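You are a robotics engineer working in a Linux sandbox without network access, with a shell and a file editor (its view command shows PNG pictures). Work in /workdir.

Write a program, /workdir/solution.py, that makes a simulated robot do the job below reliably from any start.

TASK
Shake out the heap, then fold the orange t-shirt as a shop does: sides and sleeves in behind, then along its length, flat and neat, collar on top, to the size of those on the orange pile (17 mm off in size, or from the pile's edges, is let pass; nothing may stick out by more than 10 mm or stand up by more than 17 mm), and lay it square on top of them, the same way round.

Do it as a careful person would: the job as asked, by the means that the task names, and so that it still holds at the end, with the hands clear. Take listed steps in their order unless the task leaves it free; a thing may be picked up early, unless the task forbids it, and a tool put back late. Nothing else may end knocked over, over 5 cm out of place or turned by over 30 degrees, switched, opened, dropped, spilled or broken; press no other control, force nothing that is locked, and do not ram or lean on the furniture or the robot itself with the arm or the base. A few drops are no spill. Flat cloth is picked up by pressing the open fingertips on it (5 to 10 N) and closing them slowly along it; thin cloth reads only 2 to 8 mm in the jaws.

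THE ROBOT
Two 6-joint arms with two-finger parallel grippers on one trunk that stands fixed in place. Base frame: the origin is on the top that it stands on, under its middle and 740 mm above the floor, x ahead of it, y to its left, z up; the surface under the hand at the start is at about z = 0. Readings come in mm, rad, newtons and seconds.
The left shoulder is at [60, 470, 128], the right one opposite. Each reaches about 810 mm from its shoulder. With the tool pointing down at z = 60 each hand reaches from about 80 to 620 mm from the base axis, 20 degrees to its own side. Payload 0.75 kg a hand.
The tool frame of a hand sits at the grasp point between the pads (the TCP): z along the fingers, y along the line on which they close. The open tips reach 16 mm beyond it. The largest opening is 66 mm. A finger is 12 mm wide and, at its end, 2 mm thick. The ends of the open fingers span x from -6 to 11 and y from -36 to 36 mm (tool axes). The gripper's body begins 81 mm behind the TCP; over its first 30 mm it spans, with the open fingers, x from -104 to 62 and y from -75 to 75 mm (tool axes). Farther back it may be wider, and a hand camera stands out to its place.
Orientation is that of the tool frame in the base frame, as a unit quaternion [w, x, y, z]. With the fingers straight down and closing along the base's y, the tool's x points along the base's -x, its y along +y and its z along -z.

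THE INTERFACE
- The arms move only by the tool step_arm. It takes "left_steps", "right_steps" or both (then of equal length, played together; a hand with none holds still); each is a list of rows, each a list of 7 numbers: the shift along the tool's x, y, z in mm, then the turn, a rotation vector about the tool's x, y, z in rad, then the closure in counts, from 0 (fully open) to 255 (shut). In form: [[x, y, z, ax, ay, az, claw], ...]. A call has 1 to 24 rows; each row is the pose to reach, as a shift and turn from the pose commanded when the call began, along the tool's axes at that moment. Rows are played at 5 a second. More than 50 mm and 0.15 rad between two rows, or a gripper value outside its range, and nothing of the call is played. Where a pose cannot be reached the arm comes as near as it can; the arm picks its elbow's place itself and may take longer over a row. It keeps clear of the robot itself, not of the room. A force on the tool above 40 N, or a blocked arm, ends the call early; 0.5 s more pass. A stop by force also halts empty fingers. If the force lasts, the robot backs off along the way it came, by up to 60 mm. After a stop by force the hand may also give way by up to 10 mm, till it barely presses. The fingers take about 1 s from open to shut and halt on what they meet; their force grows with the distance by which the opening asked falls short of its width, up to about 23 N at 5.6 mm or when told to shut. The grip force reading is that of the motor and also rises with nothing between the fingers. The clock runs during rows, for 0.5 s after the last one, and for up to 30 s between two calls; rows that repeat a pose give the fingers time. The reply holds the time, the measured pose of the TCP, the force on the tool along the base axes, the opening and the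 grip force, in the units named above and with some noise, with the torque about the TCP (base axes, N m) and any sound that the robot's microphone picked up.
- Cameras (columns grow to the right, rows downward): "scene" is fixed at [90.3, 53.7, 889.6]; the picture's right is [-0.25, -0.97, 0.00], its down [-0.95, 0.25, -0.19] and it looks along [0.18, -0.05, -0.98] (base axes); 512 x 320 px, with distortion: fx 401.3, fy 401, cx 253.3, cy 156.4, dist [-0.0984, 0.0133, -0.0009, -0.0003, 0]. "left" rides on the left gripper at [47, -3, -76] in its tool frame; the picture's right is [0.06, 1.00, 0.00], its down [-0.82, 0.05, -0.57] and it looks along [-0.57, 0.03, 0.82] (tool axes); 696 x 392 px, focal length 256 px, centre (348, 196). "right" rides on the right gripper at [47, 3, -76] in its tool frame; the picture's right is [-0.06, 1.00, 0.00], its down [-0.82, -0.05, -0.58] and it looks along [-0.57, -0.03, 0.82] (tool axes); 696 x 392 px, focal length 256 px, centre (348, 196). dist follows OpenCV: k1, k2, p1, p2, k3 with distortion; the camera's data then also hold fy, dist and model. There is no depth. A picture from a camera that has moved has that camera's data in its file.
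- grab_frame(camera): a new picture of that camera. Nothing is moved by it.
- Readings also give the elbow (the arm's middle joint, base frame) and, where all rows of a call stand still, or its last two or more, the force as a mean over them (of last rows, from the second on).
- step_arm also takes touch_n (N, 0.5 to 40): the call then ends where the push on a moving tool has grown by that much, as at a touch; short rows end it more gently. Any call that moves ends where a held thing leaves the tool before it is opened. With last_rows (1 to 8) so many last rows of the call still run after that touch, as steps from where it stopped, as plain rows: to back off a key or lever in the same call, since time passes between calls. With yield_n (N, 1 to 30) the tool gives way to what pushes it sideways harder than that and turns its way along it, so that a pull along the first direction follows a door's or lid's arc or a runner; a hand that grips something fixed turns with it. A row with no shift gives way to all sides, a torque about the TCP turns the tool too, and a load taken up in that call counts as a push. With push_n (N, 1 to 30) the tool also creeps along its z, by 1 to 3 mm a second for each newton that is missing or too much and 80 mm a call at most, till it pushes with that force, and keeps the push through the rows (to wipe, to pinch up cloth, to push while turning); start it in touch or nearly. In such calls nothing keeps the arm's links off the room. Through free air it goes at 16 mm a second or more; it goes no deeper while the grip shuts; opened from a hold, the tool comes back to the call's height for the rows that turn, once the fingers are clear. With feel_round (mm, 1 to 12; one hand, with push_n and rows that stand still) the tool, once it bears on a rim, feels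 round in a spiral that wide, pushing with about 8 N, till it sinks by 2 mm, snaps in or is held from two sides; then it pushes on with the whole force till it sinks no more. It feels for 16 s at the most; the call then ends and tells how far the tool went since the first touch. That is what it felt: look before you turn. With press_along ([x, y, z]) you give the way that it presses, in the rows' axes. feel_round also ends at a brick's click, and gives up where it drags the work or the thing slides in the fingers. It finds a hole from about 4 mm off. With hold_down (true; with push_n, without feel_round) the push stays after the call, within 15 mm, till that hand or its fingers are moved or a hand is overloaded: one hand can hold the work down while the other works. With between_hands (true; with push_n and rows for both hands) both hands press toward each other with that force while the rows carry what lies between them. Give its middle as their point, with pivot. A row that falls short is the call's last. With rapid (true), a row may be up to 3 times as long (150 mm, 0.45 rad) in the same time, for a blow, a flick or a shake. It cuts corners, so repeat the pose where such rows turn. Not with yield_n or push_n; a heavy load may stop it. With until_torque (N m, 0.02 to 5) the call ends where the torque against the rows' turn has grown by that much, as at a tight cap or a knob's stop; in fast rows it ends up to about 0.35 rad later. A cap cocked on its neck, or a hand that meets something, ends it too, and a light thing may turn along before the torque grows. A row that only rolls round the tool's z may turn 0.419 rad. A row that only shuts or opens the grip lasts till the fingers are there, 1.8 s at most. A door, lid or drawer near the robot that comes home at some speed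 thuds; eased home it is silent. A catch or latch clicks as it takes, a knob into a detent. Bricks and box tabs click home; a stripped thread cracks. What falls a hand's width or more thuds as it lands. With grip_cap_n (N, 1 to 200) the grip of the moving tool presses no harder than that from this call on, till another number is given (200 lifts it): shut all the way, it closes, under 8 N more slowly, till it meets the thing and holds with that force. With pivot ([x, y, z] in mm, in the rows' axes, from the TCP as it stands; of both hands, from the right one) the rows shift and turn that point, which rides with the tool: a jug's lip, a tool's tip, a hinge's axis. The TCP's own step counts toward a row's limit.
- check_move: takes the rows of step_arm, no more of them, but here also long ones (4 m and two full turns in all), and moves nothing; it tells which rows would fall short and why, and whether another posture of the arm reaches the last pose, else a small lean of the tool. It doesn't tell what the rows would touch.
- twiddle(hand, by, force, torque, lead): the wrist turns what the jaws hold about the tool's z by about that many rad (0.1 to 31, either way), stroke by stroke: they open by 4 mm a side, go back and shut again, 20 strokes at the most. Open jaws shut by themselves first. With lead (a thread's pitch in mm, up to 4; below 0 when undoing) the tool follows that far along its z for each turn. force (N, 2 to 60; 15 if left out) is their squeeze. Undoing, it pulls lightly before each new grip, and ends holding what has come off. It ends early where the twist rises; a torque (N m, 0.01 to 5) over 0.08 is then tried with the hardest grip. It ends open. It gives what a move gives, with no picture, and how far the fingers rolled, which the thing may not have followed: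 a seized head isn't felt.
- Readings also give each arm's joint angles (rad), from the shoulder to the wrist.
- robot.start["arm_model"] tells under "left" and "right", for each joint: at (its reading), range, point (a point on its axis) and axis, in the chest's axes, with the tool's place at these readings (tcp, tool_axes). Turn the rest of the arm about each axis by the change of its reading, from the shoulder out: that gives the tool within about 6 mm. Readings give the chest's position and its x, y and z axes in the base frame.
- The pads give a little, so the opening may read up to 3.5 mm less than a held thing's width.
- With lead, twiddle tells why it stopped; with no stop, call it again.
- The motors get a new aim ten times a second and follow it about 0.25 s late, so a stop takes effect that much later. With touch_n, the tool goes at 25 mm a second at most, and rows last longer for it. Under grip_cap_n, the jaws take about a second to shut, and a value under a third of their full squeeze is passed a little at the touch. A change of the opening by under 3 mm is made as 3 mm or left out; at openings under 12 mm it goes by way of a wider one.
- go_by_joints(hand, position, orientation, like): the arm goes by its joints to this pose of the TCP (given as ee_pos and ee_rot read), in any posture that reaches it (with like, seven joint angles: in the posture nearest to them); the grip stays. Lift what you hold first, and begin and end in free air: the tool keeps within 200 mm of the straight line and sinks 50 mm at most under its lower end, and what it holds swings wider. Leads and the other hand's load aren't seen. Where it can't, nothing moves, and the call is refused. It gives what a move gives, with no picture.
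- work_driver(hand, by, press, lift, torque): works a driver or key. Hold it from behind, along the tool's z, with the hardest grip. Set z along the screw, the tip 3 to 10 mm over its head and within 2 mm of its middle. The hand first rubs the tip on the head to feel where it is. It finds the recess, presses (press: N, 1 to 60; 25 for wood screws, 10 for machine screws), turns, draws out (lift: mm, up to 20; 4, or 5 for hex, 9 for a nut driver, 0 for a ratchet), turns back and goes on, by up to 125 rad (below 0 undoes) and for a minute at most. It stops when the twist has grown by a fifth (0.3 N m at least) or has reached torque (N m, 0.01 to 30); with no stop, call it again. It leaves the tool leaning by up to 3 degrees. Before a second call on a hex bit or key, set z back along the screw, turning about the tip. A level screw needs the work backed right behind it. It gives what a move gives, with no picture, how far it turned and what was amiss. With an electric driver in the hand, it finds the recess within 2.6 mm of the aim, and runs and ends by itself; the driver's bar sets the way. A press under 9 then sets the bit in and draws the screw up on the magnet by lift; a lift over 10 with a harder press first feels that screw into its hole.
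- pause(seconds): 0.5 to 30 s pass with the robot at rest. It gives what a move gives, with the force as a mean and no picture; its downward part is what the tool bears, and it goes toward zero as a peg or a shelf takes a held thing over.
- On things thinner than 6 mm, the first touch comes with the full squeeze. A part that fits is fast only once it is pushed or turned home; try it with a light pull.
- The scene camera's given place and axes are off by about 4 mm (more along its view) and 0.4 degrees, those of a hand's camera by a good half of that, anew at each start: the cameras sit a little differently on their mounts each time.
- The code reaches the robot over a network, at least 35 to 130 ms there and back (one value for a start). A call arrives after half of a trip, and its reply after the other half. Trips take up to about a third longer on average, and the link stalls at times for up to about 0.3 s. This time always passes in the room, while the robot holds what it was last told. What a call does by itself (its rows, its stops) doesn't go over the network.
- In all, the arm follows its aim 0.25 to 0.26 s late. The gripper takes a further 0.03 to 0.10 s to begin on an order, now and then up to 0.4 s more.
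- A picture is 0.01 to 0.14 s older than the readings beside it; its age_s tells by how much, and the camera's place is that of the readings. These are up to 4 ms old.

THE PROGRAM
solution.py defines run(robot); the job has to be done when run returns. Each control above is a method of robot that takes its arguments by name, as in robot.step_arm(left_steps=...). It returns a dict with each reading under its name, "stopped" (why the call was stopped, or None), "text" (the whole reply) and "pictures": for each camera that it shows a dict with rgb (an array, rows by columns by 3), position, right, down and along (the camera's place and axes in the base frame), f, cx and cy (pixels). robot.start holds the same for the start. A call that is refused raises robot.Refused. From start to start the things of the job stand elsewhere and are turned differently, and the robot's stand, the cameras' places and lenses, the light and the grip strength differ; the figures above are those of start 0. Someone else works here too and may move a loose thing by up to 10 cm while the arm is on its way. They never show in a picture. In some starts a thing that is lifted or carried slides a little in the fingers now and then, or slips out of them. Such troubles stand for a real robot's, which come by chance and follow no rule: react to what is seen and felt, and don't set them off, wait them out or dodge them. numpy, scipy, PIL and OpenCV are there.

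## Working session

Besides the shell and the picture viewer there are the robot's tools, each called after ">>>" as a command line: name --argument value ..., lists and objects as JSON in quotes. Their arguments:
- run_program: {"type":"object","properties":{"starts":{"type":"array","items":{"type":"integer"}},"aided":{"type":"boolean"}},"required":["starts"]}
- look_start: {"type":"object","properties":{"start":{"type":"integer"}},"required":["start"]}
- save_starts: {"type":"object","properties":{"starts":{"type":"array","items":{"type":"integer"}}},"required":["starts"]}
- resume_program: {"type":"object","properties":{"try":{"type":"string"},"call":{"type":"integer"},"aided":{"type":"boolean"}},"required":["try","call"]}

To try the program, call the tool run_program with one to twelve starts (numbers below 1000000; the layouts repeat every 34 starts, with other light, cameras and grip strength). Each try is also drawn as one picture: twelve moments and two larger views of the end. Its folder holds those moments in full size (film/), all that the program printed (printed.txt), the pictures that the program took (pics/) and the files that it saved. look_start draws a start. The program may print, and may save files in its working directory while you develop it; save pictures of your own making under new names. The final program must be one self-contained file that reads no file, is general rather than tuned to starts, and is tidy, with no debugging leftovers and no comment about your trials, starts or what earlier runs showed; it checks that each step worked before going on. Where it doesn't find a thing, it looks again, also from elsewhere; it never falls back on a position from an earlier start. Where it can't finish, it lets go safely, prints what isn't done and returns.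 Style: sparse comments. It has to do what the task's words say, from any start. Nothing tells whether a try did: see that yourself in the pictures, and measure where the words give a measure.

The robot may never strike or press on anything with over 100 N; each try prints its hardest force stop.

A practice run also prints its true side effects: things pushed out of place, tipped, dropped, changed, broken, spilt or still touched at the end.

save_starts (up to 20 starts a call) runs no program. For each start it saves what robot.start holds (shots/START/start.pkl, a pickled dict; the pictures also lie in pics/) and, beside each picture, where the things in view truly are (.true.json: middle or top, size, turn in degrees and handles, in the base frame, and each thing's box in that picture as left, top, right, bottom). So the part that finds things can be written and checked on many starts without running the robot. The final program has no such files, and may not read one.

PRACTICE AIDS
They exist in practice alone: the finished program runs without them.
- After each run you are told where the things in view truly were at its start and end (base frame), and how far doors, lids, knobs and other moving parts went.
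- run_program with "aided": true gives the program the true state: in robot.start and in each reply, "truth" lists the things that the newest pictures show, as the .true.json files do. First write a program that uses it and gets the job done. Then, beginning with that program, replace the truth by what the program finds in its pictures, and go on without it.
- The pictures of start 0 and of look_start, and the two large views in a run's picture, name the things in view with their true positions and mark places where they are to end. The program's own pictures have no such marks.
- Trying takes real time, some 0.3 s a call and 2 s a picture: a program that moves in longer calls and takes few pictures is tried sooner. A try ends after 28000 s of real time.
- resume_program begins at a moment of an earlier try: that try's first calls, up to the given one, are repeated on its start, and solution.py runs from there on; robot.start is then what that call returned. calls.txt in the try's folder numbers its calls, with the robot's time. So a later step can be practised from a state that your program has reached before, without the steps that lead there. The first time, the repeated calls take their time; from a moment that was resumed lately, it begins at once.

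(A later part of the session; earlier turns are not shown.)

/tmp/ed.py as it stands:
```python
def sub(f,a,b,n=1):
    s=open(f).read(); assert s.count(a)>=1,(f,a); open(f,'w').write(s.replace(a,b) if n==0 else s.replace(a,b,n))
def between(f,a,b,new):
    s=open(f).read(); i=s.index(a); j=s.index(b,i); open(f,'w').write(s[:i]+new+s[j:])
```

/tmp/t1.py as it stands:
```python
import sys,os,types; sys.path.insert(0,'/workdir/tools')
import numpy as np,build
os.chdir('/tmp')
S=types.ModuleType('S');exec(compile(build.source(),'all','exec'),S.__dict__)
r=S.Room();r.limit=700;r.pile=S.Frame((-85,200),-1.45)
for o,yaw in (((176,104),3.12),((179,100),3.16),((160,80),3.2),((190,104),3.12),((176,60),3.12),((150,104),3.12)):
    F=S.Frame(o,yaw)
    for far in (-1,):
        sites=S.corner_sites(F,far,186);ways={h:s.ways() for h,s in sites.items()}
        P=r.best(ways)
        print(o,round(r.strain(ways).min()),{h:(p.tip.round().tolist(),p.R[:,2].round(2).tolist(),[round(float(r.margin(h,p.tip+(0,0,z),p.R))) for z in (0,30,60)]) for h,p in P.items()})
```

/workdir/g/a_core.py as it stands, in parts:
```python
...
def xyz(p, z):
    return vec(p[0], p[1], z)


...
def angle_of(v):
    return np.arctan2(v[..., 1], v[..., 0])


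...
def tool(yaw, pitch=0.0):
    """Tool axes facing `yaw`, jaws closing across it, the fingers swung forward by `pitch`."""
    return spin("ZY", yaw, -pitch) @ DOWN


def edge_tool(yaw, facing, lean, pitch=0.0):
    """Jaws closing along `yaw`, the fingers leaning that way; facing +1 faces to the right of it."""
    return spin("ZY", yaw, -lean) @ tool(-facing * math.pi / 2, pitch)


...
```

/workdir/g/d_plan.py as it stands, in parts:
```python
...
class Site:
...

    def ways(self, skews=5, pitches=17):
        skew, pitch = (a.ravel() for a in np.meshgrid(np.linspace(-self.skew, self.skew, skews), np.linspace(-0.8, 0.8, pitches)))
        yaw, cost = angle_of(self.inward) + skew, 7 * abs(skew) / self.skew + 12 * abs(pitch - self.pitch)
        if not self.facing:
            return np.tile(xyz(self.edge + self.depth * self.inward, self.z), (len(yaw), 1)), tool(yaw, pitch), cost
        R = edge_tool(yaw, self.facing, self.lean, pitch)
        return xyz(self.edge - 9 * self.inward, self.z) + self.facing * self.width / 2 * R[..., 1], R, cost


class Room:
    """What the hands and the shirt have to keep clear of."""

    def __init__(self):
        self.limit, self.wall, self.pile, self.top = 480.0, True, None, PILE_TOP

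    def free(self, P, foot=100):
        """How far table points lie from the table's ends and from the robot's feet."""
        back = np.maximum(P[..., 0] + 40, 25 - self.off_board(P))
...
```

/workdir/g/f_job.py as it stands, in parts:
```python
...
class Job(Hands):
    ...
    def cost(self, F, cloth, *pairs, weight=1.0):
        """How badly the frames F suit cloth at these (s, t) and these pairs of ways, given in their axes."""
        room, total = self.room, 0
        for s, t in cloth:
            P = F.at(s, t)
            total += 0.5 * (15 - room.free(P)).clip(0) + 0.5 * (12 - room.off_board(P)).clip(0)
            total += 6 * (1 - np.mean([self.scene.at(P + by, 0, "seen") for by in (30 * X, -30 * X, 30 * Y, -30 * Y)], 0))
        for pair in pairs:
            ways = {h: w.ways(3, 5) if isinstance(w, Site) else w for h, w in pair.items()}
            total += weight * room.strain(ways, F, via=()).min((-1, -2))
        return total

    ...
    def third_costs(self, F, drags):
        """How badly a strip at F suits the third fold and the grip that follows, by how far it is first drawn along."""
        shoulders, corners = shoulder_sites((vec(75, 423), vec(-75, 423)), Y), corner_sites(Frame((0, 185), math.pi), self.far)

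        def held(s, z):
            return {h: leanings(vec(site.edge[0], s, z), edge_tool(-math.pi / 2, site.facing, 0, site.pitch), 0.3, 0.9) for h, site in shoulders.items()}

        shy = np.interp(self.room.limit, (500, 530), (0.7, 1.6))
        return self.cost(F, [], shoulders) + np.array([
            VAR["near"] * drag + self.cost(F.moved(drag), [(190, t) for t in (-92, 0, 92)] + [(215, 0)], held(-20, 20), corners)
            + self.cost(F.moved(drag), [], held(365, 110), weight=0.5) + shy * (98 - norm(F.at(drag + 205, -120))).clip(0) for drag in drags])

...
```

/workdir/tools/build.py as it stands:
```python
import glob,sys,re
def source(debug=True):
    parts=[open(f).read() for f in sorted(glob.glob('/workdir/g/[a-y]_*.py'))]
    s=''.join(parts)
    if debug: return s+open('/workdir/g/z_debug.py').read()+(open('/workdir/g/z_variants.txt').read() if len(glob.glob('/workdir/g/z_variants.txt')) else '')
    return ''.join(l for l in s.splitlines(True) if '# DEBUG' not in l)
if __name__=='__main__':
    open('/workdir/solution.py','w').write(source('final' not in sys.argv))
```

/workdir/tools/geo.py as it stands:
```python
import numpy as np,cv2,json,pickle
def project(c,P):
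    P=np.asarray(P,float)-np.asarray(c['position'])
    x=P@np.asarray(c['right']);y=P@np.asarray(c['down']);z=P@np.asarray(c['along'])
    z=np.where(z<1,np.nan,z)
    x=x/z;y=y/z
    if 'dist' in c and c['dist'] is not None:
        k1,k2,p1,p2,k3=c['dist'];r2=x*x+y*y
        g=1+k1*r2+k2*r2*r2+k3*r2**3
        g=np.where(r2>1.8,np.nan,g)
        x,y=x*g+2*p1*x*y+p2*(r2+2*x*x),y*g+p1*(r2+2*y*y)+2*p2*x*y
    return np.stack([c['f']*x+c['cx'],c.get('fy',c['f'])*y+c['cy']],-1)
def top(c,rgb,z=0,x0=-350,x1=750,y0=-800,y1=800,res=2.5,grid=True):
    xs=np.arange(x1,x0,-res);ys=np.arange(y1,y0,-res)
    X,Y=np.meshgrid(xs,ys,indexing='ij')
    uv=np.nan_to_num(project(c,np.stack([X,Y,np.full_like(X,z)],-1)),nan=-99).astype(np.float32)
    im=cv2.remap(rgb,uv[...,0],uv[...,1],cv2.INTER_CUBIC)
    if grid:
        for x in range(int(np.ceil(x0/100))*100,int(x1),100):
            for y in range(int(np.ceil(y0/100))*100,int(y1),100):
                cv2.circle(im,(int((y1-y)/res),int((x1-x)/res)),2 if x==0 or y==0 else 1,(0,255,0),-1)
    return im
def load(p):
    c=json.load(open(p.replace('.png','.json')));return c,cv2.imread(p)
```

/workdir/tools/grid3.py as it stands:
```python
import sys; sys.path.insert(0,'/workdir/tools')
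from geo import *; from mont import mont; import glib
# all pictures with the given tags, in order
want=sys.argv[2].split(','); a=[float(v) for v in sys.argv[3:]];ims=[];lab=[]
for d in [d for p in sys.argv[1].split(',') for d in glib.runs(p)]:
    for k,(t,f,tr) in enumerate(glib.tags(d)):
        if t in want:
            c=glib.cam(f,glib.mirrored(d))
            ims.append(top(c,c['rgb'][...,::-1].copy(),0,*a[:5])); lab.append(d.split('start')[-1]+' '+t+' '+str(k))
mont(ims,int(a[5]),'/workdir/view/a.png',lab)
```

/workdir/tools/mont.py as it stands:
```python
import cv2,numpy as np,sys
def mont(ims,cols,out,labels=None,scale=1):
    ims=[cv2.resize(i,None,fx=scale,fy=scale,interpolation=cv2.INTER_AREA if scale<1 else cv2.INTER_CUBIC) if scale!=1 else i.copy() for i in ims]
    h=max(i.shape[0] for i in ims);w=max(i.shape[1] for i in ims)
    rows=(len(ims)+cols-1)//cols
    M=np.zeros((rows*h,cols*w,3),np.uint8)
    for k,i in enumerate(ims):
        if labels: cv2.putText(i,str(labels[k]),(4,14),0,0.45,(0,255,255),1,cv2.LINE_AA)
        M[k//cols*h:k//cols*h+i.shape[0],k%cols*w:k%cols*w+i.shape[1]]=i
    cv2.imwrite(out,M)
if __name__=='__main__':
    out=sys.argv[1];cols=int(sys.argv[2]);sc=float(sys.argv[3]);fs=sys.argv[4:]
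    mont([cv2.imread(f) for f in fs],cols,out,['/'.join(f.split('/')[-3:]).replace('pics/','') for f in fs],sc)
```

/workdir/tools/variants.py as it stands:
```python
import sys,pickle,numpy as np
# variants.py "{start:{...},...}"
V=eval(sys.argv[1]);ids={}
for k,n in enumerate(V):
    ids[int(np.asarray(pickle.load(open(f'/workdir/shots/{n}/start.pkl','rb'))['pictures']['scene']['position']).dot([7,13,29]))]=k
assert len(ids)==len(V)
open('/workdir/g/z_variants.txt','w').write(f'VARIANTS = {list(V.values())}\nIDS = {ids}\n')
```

```bash
cd /workdir && python3 - <<'E'
import sys; sys.path.insert(0,'/workdir/tools')
from ed import *
D='/workdir/g/d_plan.py'
sub('/workdir/g/f_job.py','(500, 530), (0.7, 1.6)','(500, 530), (0.7, 1.8)')
between(D,'    def ways(self, skews=5','class Room','''    def ways(self, skews=5, pitches=17, leans=3):
        """The ways to grip here, as (tips, axes, costs)."""
        skew, pitch, upright = (a.ravel() for a in np.meshgrid(
            np.linspace(-self.skew, self.skew, skews), np.linspace(-0.8, 0.8, pitches), np.linspace(0, 1, leans if self.facing else 1)))
        yaw, cost = angle_of(self.inward) + skew, 7 * abs(skew) / self.skew + 12 * abs(pitch - self.pitch) + 32 * upright
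        if not self.facing:
            return np.tile(xyz(self.edge + self.depth * self.inward, self.z), (len(yaw), 1)), tool(yaw, pitch), cost
        R = edge_tool(yaw, self.facing, self.lean * (1 - upright), pitch)
        return xyz(self.edge - 9 * self.inward, self.z) + self.facing * self.width / 2 * R[..., 1], R, cost


''')
sub('/workdir/g/f_job.py','w.ways(3, 5)','w.ways(3, 5, 1)')
E
time python3 /tmp/t1.py; OMP_NUM_THREADS=1 python3 tools/plans.py "replan=1" 24 25 | cut -c1-170
```

```text
(176, 104) 25 {'left': ([237.0, 85.0, 8.0], [-0.2, -0.29, -0.94], [77, 87, 95]), 'right': ([101.0, 82.0, 4.0], [0.15, 0.29, -0.94], [13, 18, 22])}
(179, 100) 22 {'left': ([240.0, 83.0, 8.0], [-0.19, -0.29, -0.94], [82, 94, 103]), 'right': ([105.0, 75.0, 4.0], [0.14, 0.2, -0.97], [18, 22, 27])}
(160, 80) 40 {'left': ([222.0, 66.0, 8.0], [-0.37, -0.29, -0.88], [69, 82, 92]), 'right': ([88.0, 52.0, -0.0], [0.01, -0.1, -1.0], [23, 27, 31])}
(190, 104) 16 {'left': ([251.0, 85.0, 8.0], [-0.2, -0.29, -0.94], [73, 82, 91]), 'right': ([114.0, 85.0, 8.0], [0.25, 0.32, -0.91], [10, 15, 20])}
(176, 60) 31 {'left': ([237.0, 41.0, 8.0], [-0.3, -0.28, -0.91], [76, 89, 98]), 'right': ([101.0, 38.0, 4.0], [0.15, -0.1, -0.98], [13, 18, 23])}
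(150, 104) 39 {'left': ([211.0, 85.0, 8.0], [-0.2, -0.29, -0.94], [82, 95, 105]), 'right': ([75.0, 82.0, 0.0], [0.0, 0.2, -0.98], [16, 20, 24])}
24 [-96. 222.] [ 238. -300.] 0.10 sh 156 st 121 drag 150 last stop 140.0 0.0 tow run 200 lead 60 axle 160.0 via [0 0] cost 36 strain 8 askew 0.0 radius 39
25 [-85. 200.] [ 252. -300.] 0.10 sh 167 st 134 drag 150 last stop 70.0 0.0 tow run 200 lead 140 axle 160.0 via [  0 -60] cost 51 strain 0 askew 0.0 radius 55
real	0m2.575s
user	0m2.359s
sys	0m0.416s
```

```bash
cd /workdir && python3 tools/fin.py '035_start649,035_start654,035_start664,035_start673' 2>&1 | tail; cat tools/fin.py | head -30; for n in 649 654 664 673; do grep -E "^(steer|held|last stop|tow run|over|size)" runs/035_start$n/log.txt | tail -9; echo; done
```

```text
649 m l,c,r,f [  3. -13.  14.  12.] over [  5. -10.  14.  12.] C [[87,-117],[-104,-112],[97,64],[-91,91]] neck [-3. 92.] mid [ -8. -21.] top 84.0 pile moved [0. 0.] 0
654 m l,c,r,f [-2. -0. 24.  8.] over [ 1. -1. 20.  8.] C [[92,-99],[-89,-124],[77,100],[-119,81]] neck [-34.  98.] mid [ -9. -12.] top 82.0 pile moved [ 0. -1.] 0
664 m l,c,r,f [ 8.  6.  6. -8.] over [10. -2.  3. -4.] C [[101,-85],[-72,-107],[86,103],[-104,82]] neck [  4. 110.] mid [ 6. -1.] top 90.0 pile moved [ 0. -5.] 0
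673 m l,c,r,f [  9. -16.   9.  12.] over [ 13. -15.   6.  11.] C [[90,-115],[-87,-108],[87,91],[-105,71]] neck [43. 92.] mid [ 11. -21.] top 85.0 pile moved [ 0. -1.] 0
import sys; sys.path.insert(0,'/workdir/tools')
import glib,numpy as np,glob,cv2,json
from mont import mont
from third import states
S=glib.build();np.set_printoptions(suppress=True,precision=0)
def layout(n):
    A=[]
    for k in glib.SHOTS:
        if k%34==n%34: A+=glib.truth(k)
    for e in glob.glob('/workdir/runs/0[123]*_start*'):
        if int(e.split('start')[-1])%34==n%34 and not any(t['name']=='shirt board' for t in A):
            try: A+=[t for r in glib.data(e)[:30] for t in (r.get('truth') or [])]
            except Exception: pass
    return A
ims=[];lab=[];num=lambda p:int(p.split('/')[-1][:3])
for d in glib.runs(sys.argv[1]):
  T=glib.tags(d);m=glib.mirrored(d);f=np.array([1,-1 if m else 1]);n=int(d.split('start')[-1]);L,D,K=states(d)
  overs=[l.strip() for l in L if l.startswith('over')]
  for j,(k,(_,sp,_)) in enumerate(zip(K.get('end',[]),[x for x in T if x[0]=='end'])):
    A=[t for r in D[:k+1] for t in (r.get('truth') or [])];aided=bool(A)
    if not any(t['name']=='shirt board' for t in A): A=layout(n)+A
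    def fr(t):
        a=np.radians(t['yaw']+90);return S.Frame(np.array(t['centre'][:2])*f,a*f[1])
    B=fr([t for t in A if t['name']=='shirt board'][-1]);tops=[t for t in A if t['name'].startswith('folded') and t['centre'][2]>30];top=fr(tops[-1])
    p=[p for p in sorted(glob.glob(d+'/pics/*_'+('right' if m else 'left')+'.png')) if num(p)<num(sp)][-1]
    P=S.Picture(glib.cam(p,m));x=S.anchor(P,B,S.xyz(B.origin,0))
    r=165;res=0.75;k=np.arange(r,-r,-res);Tt,Sx=np.meshgrid(k,k,indexing='ij');Q=top.at(Sx,Tt)
    uv=S.project(P.cam,np.concatenate([Q,np.full(Q.shape[:-1]+(1,),64.)],-1)).astype(np.float32)
    im=cv2.remap(P.cam['rgb'][...,::-1].copy(),uv,None,cv2.INTER_CUBIC)
    px=lambda s,t:(int((r-s)/res),int((r-t)/res))
held [[394.0, 63.0], [403.0, -68.0]]
size 215 184 stray 6 2 [227.   8.] -3.04
last stop 0.0 0.66
tow run 25 lead 140 axle 160.0 via [0 0] cost 87 strain 10 askew 0.0 radius 49
held [[20.0, -65.0], [23.0, 72.0]] sides [ 94. -94.]
steer [ 71. -24.] front [-10. -14.] tail 17 sag [ 5. 14.] fix [-2.  7. 13.]
steer [42.  0.] front [-1. -8.] tail 9 sag [ 2. 24.] fix [-8. 10. 19.]
steer [25. -0.] front [-6.  0.] tail 3 sag [ 5. 25.] fix [-12.   7.  10.]
over [  5. -10.  14.  12.]

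held [[398.0, 73.0], [406.0, -72.0]]
size 234 187 stray 6 2 [236.  62.] -3.09
last stop 0.0 0.66
tow run 75 lead 140 axle 160.0 via [  60 -180] cost 65 strain 11 askew 0.0 radius 82
held [[25.0, -58.0], [22.0, 79.0]] sides [ 98. -92.]
steer [93. -3.] front [-11.   7.] tail 21 sag [ 7. 23.] fix [-1. -9.  5.]
steer [50.  0.] front [-11.  -5.] tail 11 sag [8. 6.] fix [-3. -8. 12.]
steer [25.  0.] front [-1.  4.] tail 9 sag [9. 2.] fix [ -9. -14.   6.]
over [ 1. -1. 20.  8.]

held [[395.0, 60.0], [398.0, -58.0]]
size 219 178 stray 3 2 [238.  56.] 3.13
last stop 0.0 0.66
tow run 125 lead 140 axle 160.0 via [180  60] cost 70 strain 3 askew 0.0 radius 47
held [[24.0, -58.0], [23.0, 73.0]] sides [ 93. -91.]
steer [100.  -0.] front [-15.   2.] tail 29 sag [ 1. 15.] fix [ 1. -6. 11.]
steer [50. -0.] front [-9. -0.] tail 11 sag [2. 3.] fix [-2. -9. 15.]
steer [25.  0.] front [1. 2.] tail 10 sag [ 3. -3.] fix [ -9. -13.   8.]
over [10. -2.  3. -4.]

size 218 192 stray 1 3 [179. 100.] -3.12
last stop 10.0 0.66
tow run 50 lead 140 axle 160.0 via [120  60] cost 75 strain 10 askew 0.0 radius 104
held [[18.0, -61.0], [21.0, 76.0]] sides [ 94. -94.]
steer [100.   9.] front [-35.  -2.] tail 2 sag [ 4. 15.] fix [10. -1.  2.]
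steer [57.  7.] front [-18.  -3.] tail 2 sag [4. 3.] fix [12. -1.  4.]
steer [32.  6.] front [-1. -1.] tail -6 sag [5. 7.] fix [ 6. -3.  2.]
steer [4. 3.] front [-7. -4.] tail -6 sag [6. 4.] fix [ 2. -2.  1.]
over [ 13. -15.   6.  11.]
```

View /workdir/view/a.png

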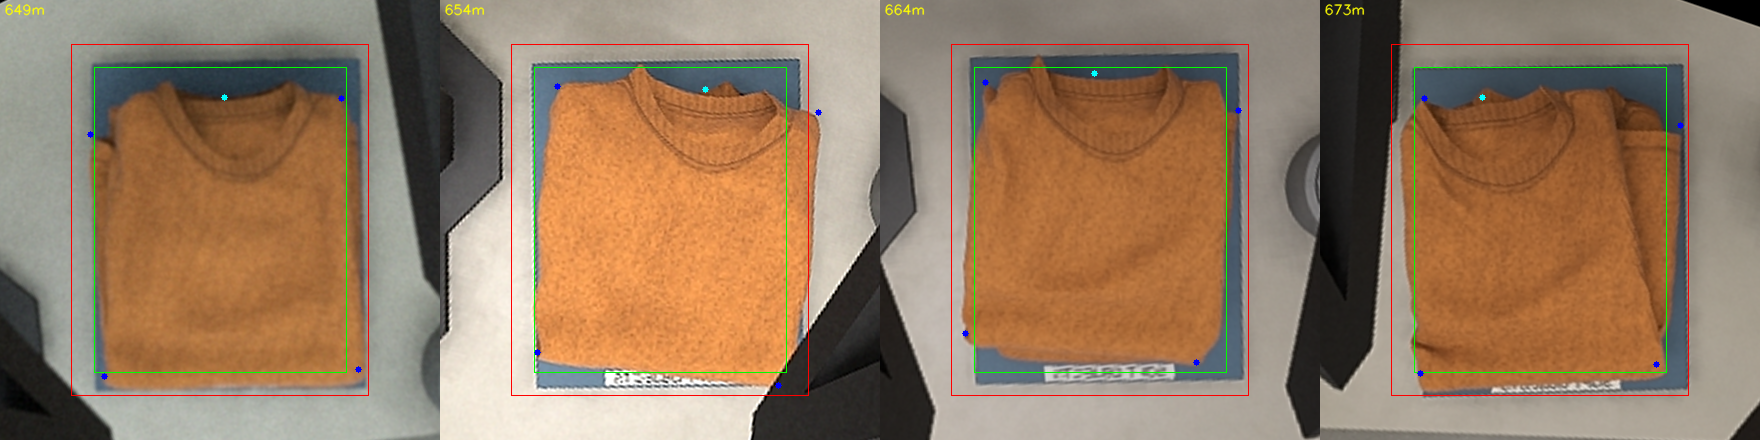

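```bash
cd /workdir && cp view/a.png view/b.png; python3 tools/fin.py '033_*' 2>&1 | tail -12; cp view/a.png view/c.png; python3 tools/fin.py '031_*' 2>&1 | tail -12
```

```text
616 m l,c,r,f [ 3.  4.  8. -9.] over [  9. -10.  -1.   4.] C [[98,-80],[-79,-103],[79,106],[-98,99]] neck [  2. 105.] mid [ 1. -0.] top 84.0 pile moved [ 11. -25.] 6
623 m l,c,r,f [13. -3. 14.  6.] over [14. -7. 11.  9.] C [[104,-100],[-79,-114],[66,95],[-102,84]] neck [-17. 106.] mid [  4. -13.] top 88.0 pile moved [ 0. -4.] 0
625   l,c,r,f [ 9.  1.  9. -2.] over [10. -3. 10.  6.] C [[94,-101],[-86,-106],[101,99],[-88,95]] neck [  8. 102.] mid [ 3. -9.] top 82.0 pile moved [-0. -4.] 1
628 m l,c,r,f [12.  3. -3. -5.] over [15.  2. -2.  4.] C [[83,-106],[-90,-101],[95,96],[-71,103]] neck [ 16. 106.] mid [ 6. -9.] top 86.0 pile moved [-1. -5.] -1
638 m l,c,r,f [  3. -10.   5.   7.] over [  3. -12.   0.   8.] C [[95,-111],[-87,-116],[73,88],[-87,92]] neck [ 2. 94.] mid [  2. -16.] top 85.0 pile moved [ 0. -4.] 2
640   l,c,r,f [20. -9. 13. -7.] over [ 15. -12.  18.  -4.] C [[108,-94],[-85,-94],[58,79],[-100,57]] neck [-15.  87.] mid [  5. -28.] top 106.0 pile moved [-1. -0.] 0
642   l,c,r,f [5. 5. 6. 3.] over [-2. -4. 10.  9.] C [[97,-95],[-73,-114],[56,112],[-102,81]] neck [-19. 109.] mid [  8. -10.] top 90.0 pile moved [-1. -3.] 0
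645 m l,c,r,f [ 9. -0. -1. -8.] over [15. -3. -5. -3.] C [[94,-93],[-83,-99],[94,100],[-85,100]] neck [  9. 108.] mid [ 7. -1.] top 81.0 pile moved [ 1. -5.] 1
578 m l,c,r,f [ 3. -4. -1. -6.] over [ 5. -6. -6. -6.] C [[95,-91],[-86,-104],[102,89],[-94,88]] neck [  8. 102.] mid [ 7. -6.] top 86.0 pile moved [ 0. -1.] 1
579   l,c,r,f [  2.  17.  10. -10.] over [ 2. 15. 12. -4.] C [[83,-96],[-97,-97],[74,136],[-100,122]] neck [12. 67.] mid [-7. -6.] top 85.0 pile moved [ 4. -4.] -2
581 m l,c,r,f [ 2.  3. 22. -9.] over [ 6.  6. 23. -8.] C [[79,-95],[-113,-86],[98,98],[-99,116]] neck [ 0. 94.] mid [-11.  -4.] top 84.0 pile moved [0. 0.] 0
583   l,c,r,f [13.  2.  5. -7.] over [12. -3.  9. -1.] C [[78,-109],[-99,-63],[97,102],[-92,117]] neck [28. 84.] mid [ 4. -5.] top 91.0 pile moved [ 4. -5.] -7
586 m l,c,r,f [-11.   9.  30.  -9.] over [-10.   4.  26.  -7.] C [[78,-84],[-109,-89],[78,106],[-125,105]] neck [-37. 114.] mid [-20.   8.] top 84.0 pile moved [ 0. -2.] -1
588 m l,c,r,f [ 8. 12. 13. -8.] over [15. 13. 10. -7.] C [[78,-98],[-91,-82],[100,93],[-85,120]] neck [  7. 119.] mid [-1.  8.] top 86.0 pile moved [1. 0.] 1
590   l,c,r,f [  3.   6.  -1. -12.] over [-1. -6. -2.  2.] C [[62,-101],[-95,-68],[91,102],[-76,122]] neck [ 35. 106.] mid [9. 4.] top 93.0 pile moved [-0. -9.] -5
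595 m l,c,r,f [ 9. -6. 10. -9.] over [13. -0. 13. -8.] C [[76,-101],[-104,-95],[107,75],[-105,100]] neck [-12. 103.] mid [-5. -5.] top 86.0 pile moved [ 0. -1.] 0
597 m l,c,r,f [-1.  9. 14. -9.] over [ 5.  8. 11. -6.] C [[85,-85],[-99,-84],[96,113],[-89,131]] neck [ 2. 98.] mid [-4.  8.] top 84.0 pile moved [ 5. -8.] 3
599   l,c,r,f [ 10.  33.   7. -12.] over [ 4. 27. 16. -5.] C [[102,-37],[-80,-62],[78,137],[-103,117]] neck [  7. 136.] mid [ 5. 39.] top 87.0 pile moved [-4. -4.] -2
602 m l,c,r,f [23. 31.  7. -8.] over [35. 22. -4.  7.] C [[88,-71],[-93,-42],[103,125],[-81,157]] neck [ 47. 124.] mid [11. 34.] top 85.0 pile moved [  8. -20.] 5
609 m l,c,r,f [10. 11. 31.  4.] over [11.  9. 26.  4.] C [[83,-116],[-117,-81],[90,85],[-101,114]] neck [ -7. 120.] mid [-9. -3.] top 86.0 pile moved [ 1. -0.] 0
```

>>> save_starts --starts '[687,695,702,712,704,705,686,700,708,682,689,709]'

```text
shots/687: start.pkl, pics/000_scene.true.json, pics/000_right.true.json, pics/000_left.true.json
shots/695: start.pkl, pics/000_scene.true.json, pics/000_right.true.json, pics/000_left.true.json
shots/702: start.pkl, pics/000_scene.true.json, pics/000_right.true.json, pics/000_left.true.json
shots/712: start.pkl, pics/000_scene.true.json, pics/000_right.true.json, pics/000_left.true.json
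shots/704: start.pkl, pics/000_scene.true.json, pics/000_right.true.json, pics/000_left.true.json
shots/705: start.pkl, pics/000_scene.true.json, pics/000_right.true.json, pics/000_left.true.json
shots/686: start.pkl, pics/000_scene.true.json, pics/000_right.true.json, pics/000_left.true.json
shots/700: start.pkl, pics/000_scene.true.json, pics/000_right.true.json, pics/000_left.true.json
shots/708: start.pkl, pics/000_scene.true.json, pics/000_right.true.json, pics/000_left.true.json
shots/682: start.pkl, pics/000_scene.true.json, pics/000_right.true.json, pics/000_left.true.json
shots/689: start.pkl, pics/000_scene.true.json, pics/000_right.true.json, pics/000_left.true.json
shots/709: start.pkl, pics/000_scene.true.json, pics/000_right.true.json, pics/000_left.true.json
```

```bash
cd /workdir && python3 tools/variants.py "{687:{},695:{},702:{},712:{},704:{},705:{},686:{},700:{},708:{},682:dict(accept=-50),689:dict(accept=-50),709:dict(accept=-50)}" && python3 tools/build.py && cp -r g src/g_batch11 && (ROUNDS=2 VARS="accept=-50,rounds=2" OMP_NUM_THREADS=1 timeout 300 python3 tools/fake3.py 2 6 | tail -25 | cut -c1-200)
```

```text
2 t=509 cpu=33.7 lim 598 pile [  20. -252.] [ 165. -150.] 0.3 c4 [ 252. -340.] -0.1 c10 [ 288. -318.] 0.1 c80 [ 165. -150.] 0.3 c4 [ 252. -340.] -0.1 c10 [ 288. -318.] 0.1 c80 ['drag 170 cost 45', 'la
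Trouble: the shirt stands -10 mm out over the pile.
Trouble: the shirt stands -10 mm out over the pile.
Not done: the shirt does not lie neatly folded and square on the pile.
6 t=509 cpu=32.9 lim 542 pile [314. 333.] [ 215. -150.] 0.3 c0 [ 252. -340.] -0.1 c10 [ 306. -300.] 0.03 c77 [ 215. -150.] 0.3 c0 [ 252. -340.] -0.1 c10 [ 306. -300.] 0.03 c77 ['drag 170 cost 57', 'la
Trouble: the shirt stands -9 mm out over the pile.
Trouble: the shirt stands -9 mm out over the pile.
Not done: the shirt does not lie neatly folded and square on the pile.
```

>>> run_program --starts '[687,695,702,712,704,705,686,700,708,682,689,709]' --aided true

```text
start 687: the program ran to its end; ended at 322 s after 178 calls; force stops 4, the hardest at 52 N; side effects: none; picture: runs/037_start687/film.png
truly, at the start (base frame, mm): orange t-shirt middle [65.0, -168.0, 32.0], its own corners (two of the hem, then the upper outer ends) [[143.0, -151.0, 1.0], [72.0, -170.0, 1.0], [0.0, -77.0, 1.0], [131.0, -235.0, 1.0]], the middle of its top edge [-22.0, -158.0, 5.0], 21% lying open; folded orange t-shirt middle [315.0, 154.0, 39.0], turned 83.0 degrees; folded orange t-shirt middle [305.0, 157.0, 18.0], turned 81.0 degrees
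truly, at the end (base frame, mm): orange t-shirt middle [395.0, -120.0, 17.0], its own corners (two of the hem, then the upper outer ends) [[450.0, -356.0, 2.0], [424.0, -298.0, 2.0], [394.0, 7.0, 1.0], [445.0, -103.0, 12.0]], the middle of its top edge [315.0, 60.0, 33.0], 34% lying open; folded orange t-shirt middle [315.0, 154.0, 39.0], turned 83.0 degrees; folded orange t-shirt middle [305.0, 157.0, 18.0], turned 81.0 degrees
Trouble: the shirt does not come to lie flat and face down.

start 695: the program ran to its end; ended at 299 s after 171 calls; force stops 2, the hardest at 51 N; side effects: none; picture: runs/037_start695/film.png
truly, at the start (base frame, mm): orange t-shirt middle [57.0, -200.0, 32.0], its own corners (two of the hem, then the upper outer ends) [[135.0, -210.0, 1.0], [62.0, -204.0, 1.0], [27.0, -93.0, 1.0], [96.0, -286.0, 1.0]], the middle of its top edge [-22.0, -161.0, 5.0], 21% lying open; folded orange t-shirt middle [252.0, 191.0, 39.0], turned 107.0 degrees; folded orange t-shirt middle [242.0, 180.0, 18.0], turned 104.0 degrees; shirt board middle [256.0, 187.0, 4.0], turned 106.0 degrees
truly, at the end (base frame, mm): orange t-shirt middle [403.0, -142.0, 10.0], its own corners (two of the hem, then the upper outer ends) [[426.0, -225.0, 12.0], [440.0, -357.0, 2.0], [254.0, -284.0, 8.0], [421.0, 86.0, 24.0]], the middle of its top edge [295.0, -34.0, 2.0], 56% lying open; folded orange t-shirt middle [252.0, 191.0, 39.0], turned 107.0 degrees; folded orange t-shirt middle [242.0, 180.0, 18.0], turned 104.0 degrees; shirt board middle [256.0, 187.0, 4.0], turned 106.0 degrees
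Trouble: the shirt does not lie spread out.

start 702: the program ran to its end; ended at 292 s after 158 calls; force stops 0; side effects: none; picture: runs/037_start702/film.png
truly, at the start (base frame, mm): orange t-shirt middle [110.0, -161.0, 32.0], its own corners (two of the hem, then the upper outer ends) [[186.0, -184.0, 1.0], [115.0, -166.0, 1.0], [99.0, -50.0, 1.0], [135.0, -252.0, 1.0]], the middle of its top edge [39.0, -110.0, 5.0], 21% lying open; folded orange t-shirt middle [331.0, 136.0, 39.0], turned 77.0 degrees; folded orange t-shirt middle [322.0, 137.0, 18.0], turned 74.0 degrees; shirt board middle [333.0, 131.0, 4.0], turned 76.0 degrees
truly, at the end (base frame, mm): orange t-shirt middle [268.0, -160.0, 6.0], its own corners (two of the hem, then the upper outer ends) [[410.0, -360.0, 2.0], [230.0, -393.0, 9.0], [313.0, -54.0, 11.0], [393.0, -84.0, 6.0]], the middle of its top edge [212.0, 30.0, 5.0], 68% lying open
Trouble: the shirt does not lie spread out.

start 712: the program ran to its end; ended at 300 s after 172 calls; force stops 0; side effects: none; picture: runs/037_start712/film.png
truly, at the start (base frame, mm): orange t-shirt middle [81.0, -203.0, 32.0], its own corners (two of the hem, then the upper outer ends) [[161.0, -197.0, 1.0], [88.0, -206.0, 1.0], [29.0, -105.0, 1.0], [139.0, -279.0, 1.0]], the middle of its top edge [-4.0, -183.0, 5.0], 21% lying open; folded orange t-shirt middle [352.0, 156.0, 39.0], turned 65.0 degrees; folded orange t-shirt middle [343.0, 152.0, 18.0], turned 63.0 degrees; shirt board middle [352.0, 151.0, 4.0], turned 64.0 degrees
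truly, at the end (base frame, mm): orange t-shirt middle [358.0, -125.0, 13.0], its own corners (two of the hem, then the upper outer ends) [[243.0, -82.0, 2.0], [261.0, -344.0, 2.0], [420.0, -285.0, 8.0], [333.0, 19.0, 25.0]], the middle of its top edge [367.0, -44.0, 14.0], 54% lying open; folded orange t-shirt middle [352.0, 156.0, 39.0], turned 65.0 degrees
Trouble: the shirt does not lie spread out.
Trouble: the shirt does not lie spread out.

start 704: the program ran to its end; ended at 319 s after 193 calls; force stops 0; side effects: none; picture: runs/037_start704/film.png
truly, at the start (base frame, mm): orange t-shirt middle [156.0, 54.0, 32.0], its own corners (two of the hem, then the upper outer ends) [[76.0, 49.0, 1.0], [149.0, 58.0, 1.0], [206.0, -45.0, 1.0], [100.0, 131.0, 1.0]], the middle of its top edge [240.0, 32.0, 5.0], 21% lying open
truly, at the end (base frame, mm): orange t-shirt middle [312.0, 21.0, 28.0], its own corners (two of the hem, then the upper outer ends) [[382.0, -24.0, 33.0], [281.0, 209.0, 33.0], [236.0, 96.0, 5.0], [370.0, 14.0, 1.0]], the middle of its top edge [299.0, -49.0, 12.0], 22% lying open
Trouble: the shirt stands 45 mm out over the pile.

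start 705: the program ran to its end; ended at 311 s after 183 calls; force stops 0; side effects: none; picture: runs/037_start705/film.png
truly, at the start (base frame, mm): orange t-shirt middle [206.0, 87.0, 32.0], its own corners (two of the hem, then the upper outer ends) [[129.0, 67.0, 1.0], [199.0, 89.0, 1.0], [274.0, -1.0, 1.0], [137.0, 152.0, 1.0]], the middle of its top edge [293.0, 81.0, 5.0], 21% lying open
truly, at the end (base frame, mm): orange t-shirt middle [300.0, 13.0, 17.0], its own corners (two of the hem, then the upper outer ends) [[140.0, 48.0, 15.0], [228.0, 200.0, 3.0], [366.0, 152.0, 1.0], [338.0, 14.0, 36.0]], the middle of its top edge [349.0, -39.0, 2.0], 41% lying open
Trouble: the shirt stands 32 mm out over the pile.

start 686: the program ran to its end; ended at 270 s after 164 calls; force stops 0; side effects: none; picture: runs/037_start686/film.png
truly, at the start (base frame, mm): orange t-shirt middle [151.0, 83.0, 32.0], its own corners (two of the hem, then the upper outer ends) [[231.0, 87.0, 1.0], [158.0, 79.0, 1.0], [101.0, 182.0, 1.0], [207.0, 6.0, 1.0]], the middle of its top edge [67.0, 105.0, 5.0], 21% lying open; folded orange t-shirt middle [314.0, 333.0, 39.0], turned 85.0 degrees; folded orange t-shirt middle [304.0, 335.0, 18.0], turned 82.0 degrees; shirt board middle [317.0, 329.0, 4.0], turned 84.0 degrees
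truly, at the end (base frame, mm): orange t-shirt middle [329.0, 323.0, 62.0], its own corners (two of the hem, then the upper outer ends) [[245.0, 301.0, 59.0], [253.0, 386.0, 55.0], [298.0, 289.0, 66.0], [317.0, 339.0, 59.0]], the middle of its top edge [215.0, 326.0, 51.0], 29% lying open; folded orange t-shirt middle [316.0, 334.0, 39.0], turned 85.0 degrees; folded orange t-shirt middle [304.0, 336.0, 18.0], turned 82.0 degrees; shirt board middle [317.0, 329.0, 4.0], turned 84.0 degrees

start 700: the program ran to its end; ended at 249 s after 159 calls; force stops 0; side effects: none; picture: runs/037_start700/film.png
truly, at the start (base frame, mm): orange t-shirt middle [176.0, 81.0, 32.0], its own corners (two of the hem, then the upper outer ends) [[255.0, 75.0, 1.0], [182.0, 77.0, 1.0], [140.0, 186.0, 1.0], [221.0, -2.0, 1.0]], the middle of its top edge [95.0, 114.0, 5.0], 21% lying open; folded orange t-shirt middle [351.0, 309.0, 39.0], turned 92.0 degrees; folded orange t-shirt middle [341.0, 304.0, 18.0], turned 89.0 degrees; shirt board middle [354.0, 304.0, 4.0], turned 90.0 degrees
truly, at the end (base frame, mm): orange t-shirt middle [363.0, 310.0, 62.0], its own corners (two of the hem, then the upper outer ends) [[294.0, 289.0, 59.0], [298.0, 339.0, 56.0], [317.0, 285.0, 72.0], [350.0, 250.0, 59.0]], the middle of its top edge [242.0, 313.0, 50.0], 29% lying open; folded orange t-shirt middle [360.0, 308.0, 39.0], turned 93.0 degrees; folded orange t-shirt middle [341.0, 304.0, 18.0], turned 89.0 degrees; shirt board middle [354.0, 304.0, 4.0], turned 90.0 degrees

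start 708: the program ran to its end; ended at 276 s after 167 calls; force stops 0; side effects: none; picture: runs/037_start708/film.png
truly, at the start (base frame, mm): orange t-shirt middle [91.0, 105.0, 32.0], its own corners (two of the hem, then the upper outer ends) [[170.0, 105.0, 1.0], [97.0, 101.0, 1.0], [46.0, 207.0, 1.0], [142.0, 25.0, 1.0]], the middle of its top edge [8.0, 132.0, 5.0], 21% lying open; folded orange t-shirt middle [351.0, 392.0, 39.0], turned 96.0 degrees; folded orange t-shirt middle [339.0, 384.0, 18.0], turned 93.0 degrees; shirt board middle [354.0, 388.0, 4.0], turned 95.0 degrees
truly, at the end (base frame, mm): orange t-shirt middle [370.0, 387.0, 62.0], its own corners (two of the hem, then the upper outer ends) [[292.0, 355.0, 59.0], [283.0, 416.0, 55.0], [365.0, 333.0, 69.0], [333.0, 430.0, 62.0]], the middle of its top edge [260.0, 354.0, 51.0], 27% lying open; folded orange t-shirt middle [355.0, 399.0, 39.0], turned 97.0 degrees; folded orange t-shirt middle [339.0, 384.0, 18.0], turned 93.0 degrees; shirt board middle [354.0, 388.0, 4.0], turned 95.0 degrees

start 682: the program ran to its end; ended at 317 s after 198 calls; force stops 0; side effects: none; picture: runs/037_start682/film.png
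truly, at the start (base frame, mm): orange t-shirt middle [260.0, 128.0, 32.0], its own corners (two of the hem, then the upper outer ends) [[181.0, 114.0, 1.0], [252.0, 131.0, 1.0], [322.0, 36.0, 1.0], [195.0, 198.0, 1.0]], the middle of its top edge [346.0, 117.0, 5.0], 21% lying open
truly, at the end (base frame, mm): orange t-shirt middle [371.0, 42.0, 12.0], its own corners (two of the hem, then the upper outer ends) [[291.0, 242.0, 2.0], [455.0, 281.0, 11.0], [348.0, 11.0, 5.0], [213.0, -83.0, 5.0]], the middle of its top edge [339.0, -132.0, 34.0], 47% lying open
Trouble: the shirt stands 26 mm out over the pile.

start 689: the program ran to its end; ended at 296 s after 190 calls; force stops 0; side effects: none; picture: runs/037_start689/film.png
truly, at the start (base frame, mm): orange t-shirt middle [351.0, 128.0, 32.0], its own corners (two of the hem, then the upper outer ends) [[271.0, 121.0, 1.0], [344.0, 131.0, 1.0], [404.0, 31.0, 1.0], [293.0, 203.0, 1.0]], the middle of its top edge [436.0, 109.0, 5.0], 21% lying open; folded orange t-shirt middle [78.0, -217.0, 39.0], turned -91.0 degrees; folded orange t-shirt middle [88.0, -215.0, 18.0], turned -94.0 degrees; shirt board middle [75.0, -213.0, 4.0], turned -92.0 degrees
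truly, at the end (base frame, mm): orange t-shirt middle [414.0, 62.0, 8.0], its own corners (two of the hem, then the upper outer ends) [[503.0, 297.0, 10.0], [335.0, 284.0, 2.0], [226.0, -38.0, 3.0], [449.0, -15.0, 7.0]], the middle of its top edge [414.0, -136.0, 20.0], 56% lying open
Trouble: the shirt stands 7 mm out over the pile.

start 709: the program ran to its end; ended at 302 s after 191 calls; force stops 0; side effects: none; picture: runs/037_start709/film.png
truly, at the start (base frame, mm): orange t-shirt middle [234.0, 143.0, 32.0], its own corners (two of the hem, then the upper outer ends) [[159.0, 168.0, 1.0], [229.0, 148.0, 1.0], [243.0, 32.0, 1.0], [211.0, 235.0, 1.0]], the middle of its top edge [304.0, 90.0, 5.0], 21% lying open
truly, at the end (base frame, mm): orange t-shirt middle [314.0, 63.0, 14.0], its own corners (two of the hem, then the upper outer ends) [[237.0, 94.0, 9.0], [228.0, 280.0, 11.0], [399.0, 147.0, 6.0], [238.0, 18.0, 50.0]], the middle of its top edge [392.0, -76.0, 16.0], 46% lying open
Trouble: the shirt stands 10 mm out over the pile.
```

```bash
cd /workdir && python3 tools/turn2.py | grep "^037" | sort && python3 tools/fin.py '037_*' && cp view/a.png view/b.png && python3 tools/grid3.py '037_start687,037_start695,037_start702,037_start712' 'dropped,flat,strip' -50 620 -560 250 3.2 8; for n in 687 695 702 712; do grep -E "^(fit|TROUBLE|sleeve|size|neckline|hem flaw)" runs/037_start$n/log.txt | tr '\n' ';' | sed 's/  */ /g'; echo; done
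```

```text
037682 2 1 413 392 10 11 7 0.84 0.93 108 228 -298 317
037686 6 1 409 395 8 19 12 0.85 0.93 110 229 -287 396
037686 6 2 410 391 8 16 13 0.93 0.94 112 229 -287 396
037687 7 1 397 365 -20 24 23 0.73 0.63 100 256 -421 357
037687 7 2 378 367 -12 2 6 0.63 0.67 97 256 -421 357
037687 7 3 402 375 -8 9 11 0.67 0.71 78 256 -421 357
037687 7 4 401 377 -9 12 11 0.71 0.68 71 256 -421 357
037687 7 5 399 377 -11 12 12 0.68 0.56 80 256 -421 357
037687 7 6 393 372 -13 6 11 0.56 0.65 67 256 -421 357
037689 9 1 408 397 14 15 12 0.86 0.87 111 274 -334 376
037695 15 1 396 379 -6 8 13 0.75 0.67 100 242 -416 361
037695 15 2 389 384 0 9 11 0.67 0.62 96 242 -416 361
037695 15 3 394 374 -5 16 14 0.62 0.38 66 242 -416 361
037700 20 1 415 388 0 23 16 0.84 0.86 111 260 -325 395
037700 20 2 413 385 0 17 13 0.86 0.89 113 260 -325 395
037702 22 1 389 372 -9 5 5 0.68 0.54 98 242 -411 392
037702 22 3 406 375 -8 11 6 0.78 0.83 108 242 -411 392
037704 24 1 405 389 8 12 3 0.79 0.89 106 107 -287 341
037705 25 1 409 387 3 18 11 0.87 0.85 106 192 -293 315
037708 28 1 419 398 5 25 19 0.89 0.91 114 229 -287 396
037708 28 2 422 403 10 25 22 0.91 0.91 114 229 -287 396
037709 29 1 409 390 6 11 18 0.82 0.83 108 207 -319 346
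037712 32 1 401 384 -2 16 23 0.77 0.68 102 256 -439 386
037712 32 2 406 379 6 19 25 0.68 0.53 97 256 -439 386
682 m l,c,r,f [ 1. -2. 29.  7.] over [ 2. -4. 26.  7.] C [[96,-92],[-85,-119],[80,94],[-118,79]] neck [-40.  99.] mid [-6. -9.] top 83.0 pile moved [ 1. -2.] 1
686   l,c,r,f [15. -3. -2.  2.] over [12. -8.  0.  6.] C [[99,-106],[-79,-117],[99,98],[-85,86]] neck [ 17. 100.] mid [ 10. -14.] top 89.0 pile moved [-1. -2.] 0
689 m l,c,r,f [ 7. -6. -2.  4.] over [  7. -13. -10.   5.] C [[104,-101],[-66,-116],[92,103],[-81,88]] neck [14. 96.] mid [ 11. -11.] top 86.0 pile moved [ 2. -7.] 2
700   l,c,r,f [ 7.  9. 15. -2.] over [ 1. -2. 14.  3.] C [[93,-95],[-83,-108],[87,108],[-110,92]] neck [-11. 118.] mid [-2. -3.] top 86.0 pile moved [ 1. -9.] 1
704 m l,c,r,f [37. 20. -1.  2.] over [45. 13. -8. 16.] C [[87,-109],[-80,-57],[143,69],[-11,139]] neck [ 70. 108.] mid [33.  5.] top 81.0 pile moved [ 1. -8.] 5
705 m l,c,r,f [21. 21.  2. -9.] over [32.  3. -8. 10.] C [[78,-84],[-79,-62],[116,107],[-55,144]] neck [ 36. 124.] mid [19. 23.] top 86.0 pile moved [  2. -19.] 3
708   l,c,r,f [17. -6. -8.  3.] over [ 10. -14.  -0.  11.] C [[85,-116],[-85,-105],[102,91],[-82,78]] neck [ 33. 100.] mid [ 14. -13.] top 84.0 pile moved [-7. -5.] 1
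709 m l,c,r,f [13. 13. 16. -7.] over [10.  3. 10.  4.] C [[105,-74],[-83,-106],[90,124],[-112,103]] neck [-12. 123.] mid [-1.  8.] top 82.0 pile moved [  0. -13.] 4
hem flaw 14;fit 0.73 [ 162. -415.] -0.44 area 129;neckline 0.0;fit 0.63 [ 327. -453.] 0.2 area 100;neckline 0.0177;sleeve 232;fit 0.67 [ 395. -417.] 0.7 area 97;neckline 0.2001;sleeve 238;fit 0.71 [ 298. -440.] 0.51 area 78;neckline 0.0;sleeve 218;fit 0.68 [ 324. -427.] 0.6 area 71;neckline 0.1074;sleeve 169;fit 0.56 [ 309. -453.] 0.46 area 80;neckline 0.065;sleeve 220;fit 0.65 [ 294. -419.] 0.6 area 67;neckline 0.0802;sleeve 221;TROUBLE the shirt does not come to lie flat and face down;
hem flaw 16;fit 0.75 [ 180. -398.] -0.25 area 128;neckline 0.0003;fit 0.67 [ 256. -418.] 0.02 area 100;neckline 0.0077;sleeve 231;fit 0.62 [ 361. -428.] 0.7 area 96;neckline 0.0;sleeve 241;fit 0.38 [ 284. -388.] 0.34 area 66;TROUBLE the shirt does not lie spread out;hem flaw 23;hem flaw 32;
hem flaw 18;fit 0.68 [ 196. -434.] -0.4 area 128;neckline 0.0115;fit 0.54 [ 296. -396.] 0.05 area 98;TROUBLE the shirt does not lie spread out;hem flaw 99;hem flaw 8;fit 0.78 [ 186. -423.] -0.47 area 130;neckline 0.0105;fit 0.83 [ 301. -393.] 0.13 area 108;neckline 0.0;sleeve 234;
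hem flaw 13;fit 0.77 [ 189. -403.] -0.28 area 132;neckline 0.0053;fit 0.68 [ 296. -445.] 0.12 area 102;neckline 0.0097;sleeve 230;fit 0.53 [ 380. -434.] 0.81 area 97;TROUBLE the shirt does not lie spread out;hem flaw 15;fit 0.35 [ 203. -378.] -0.39 area 63;TROUBLE the shirt does not lie spread out;hem flaw 99;
```

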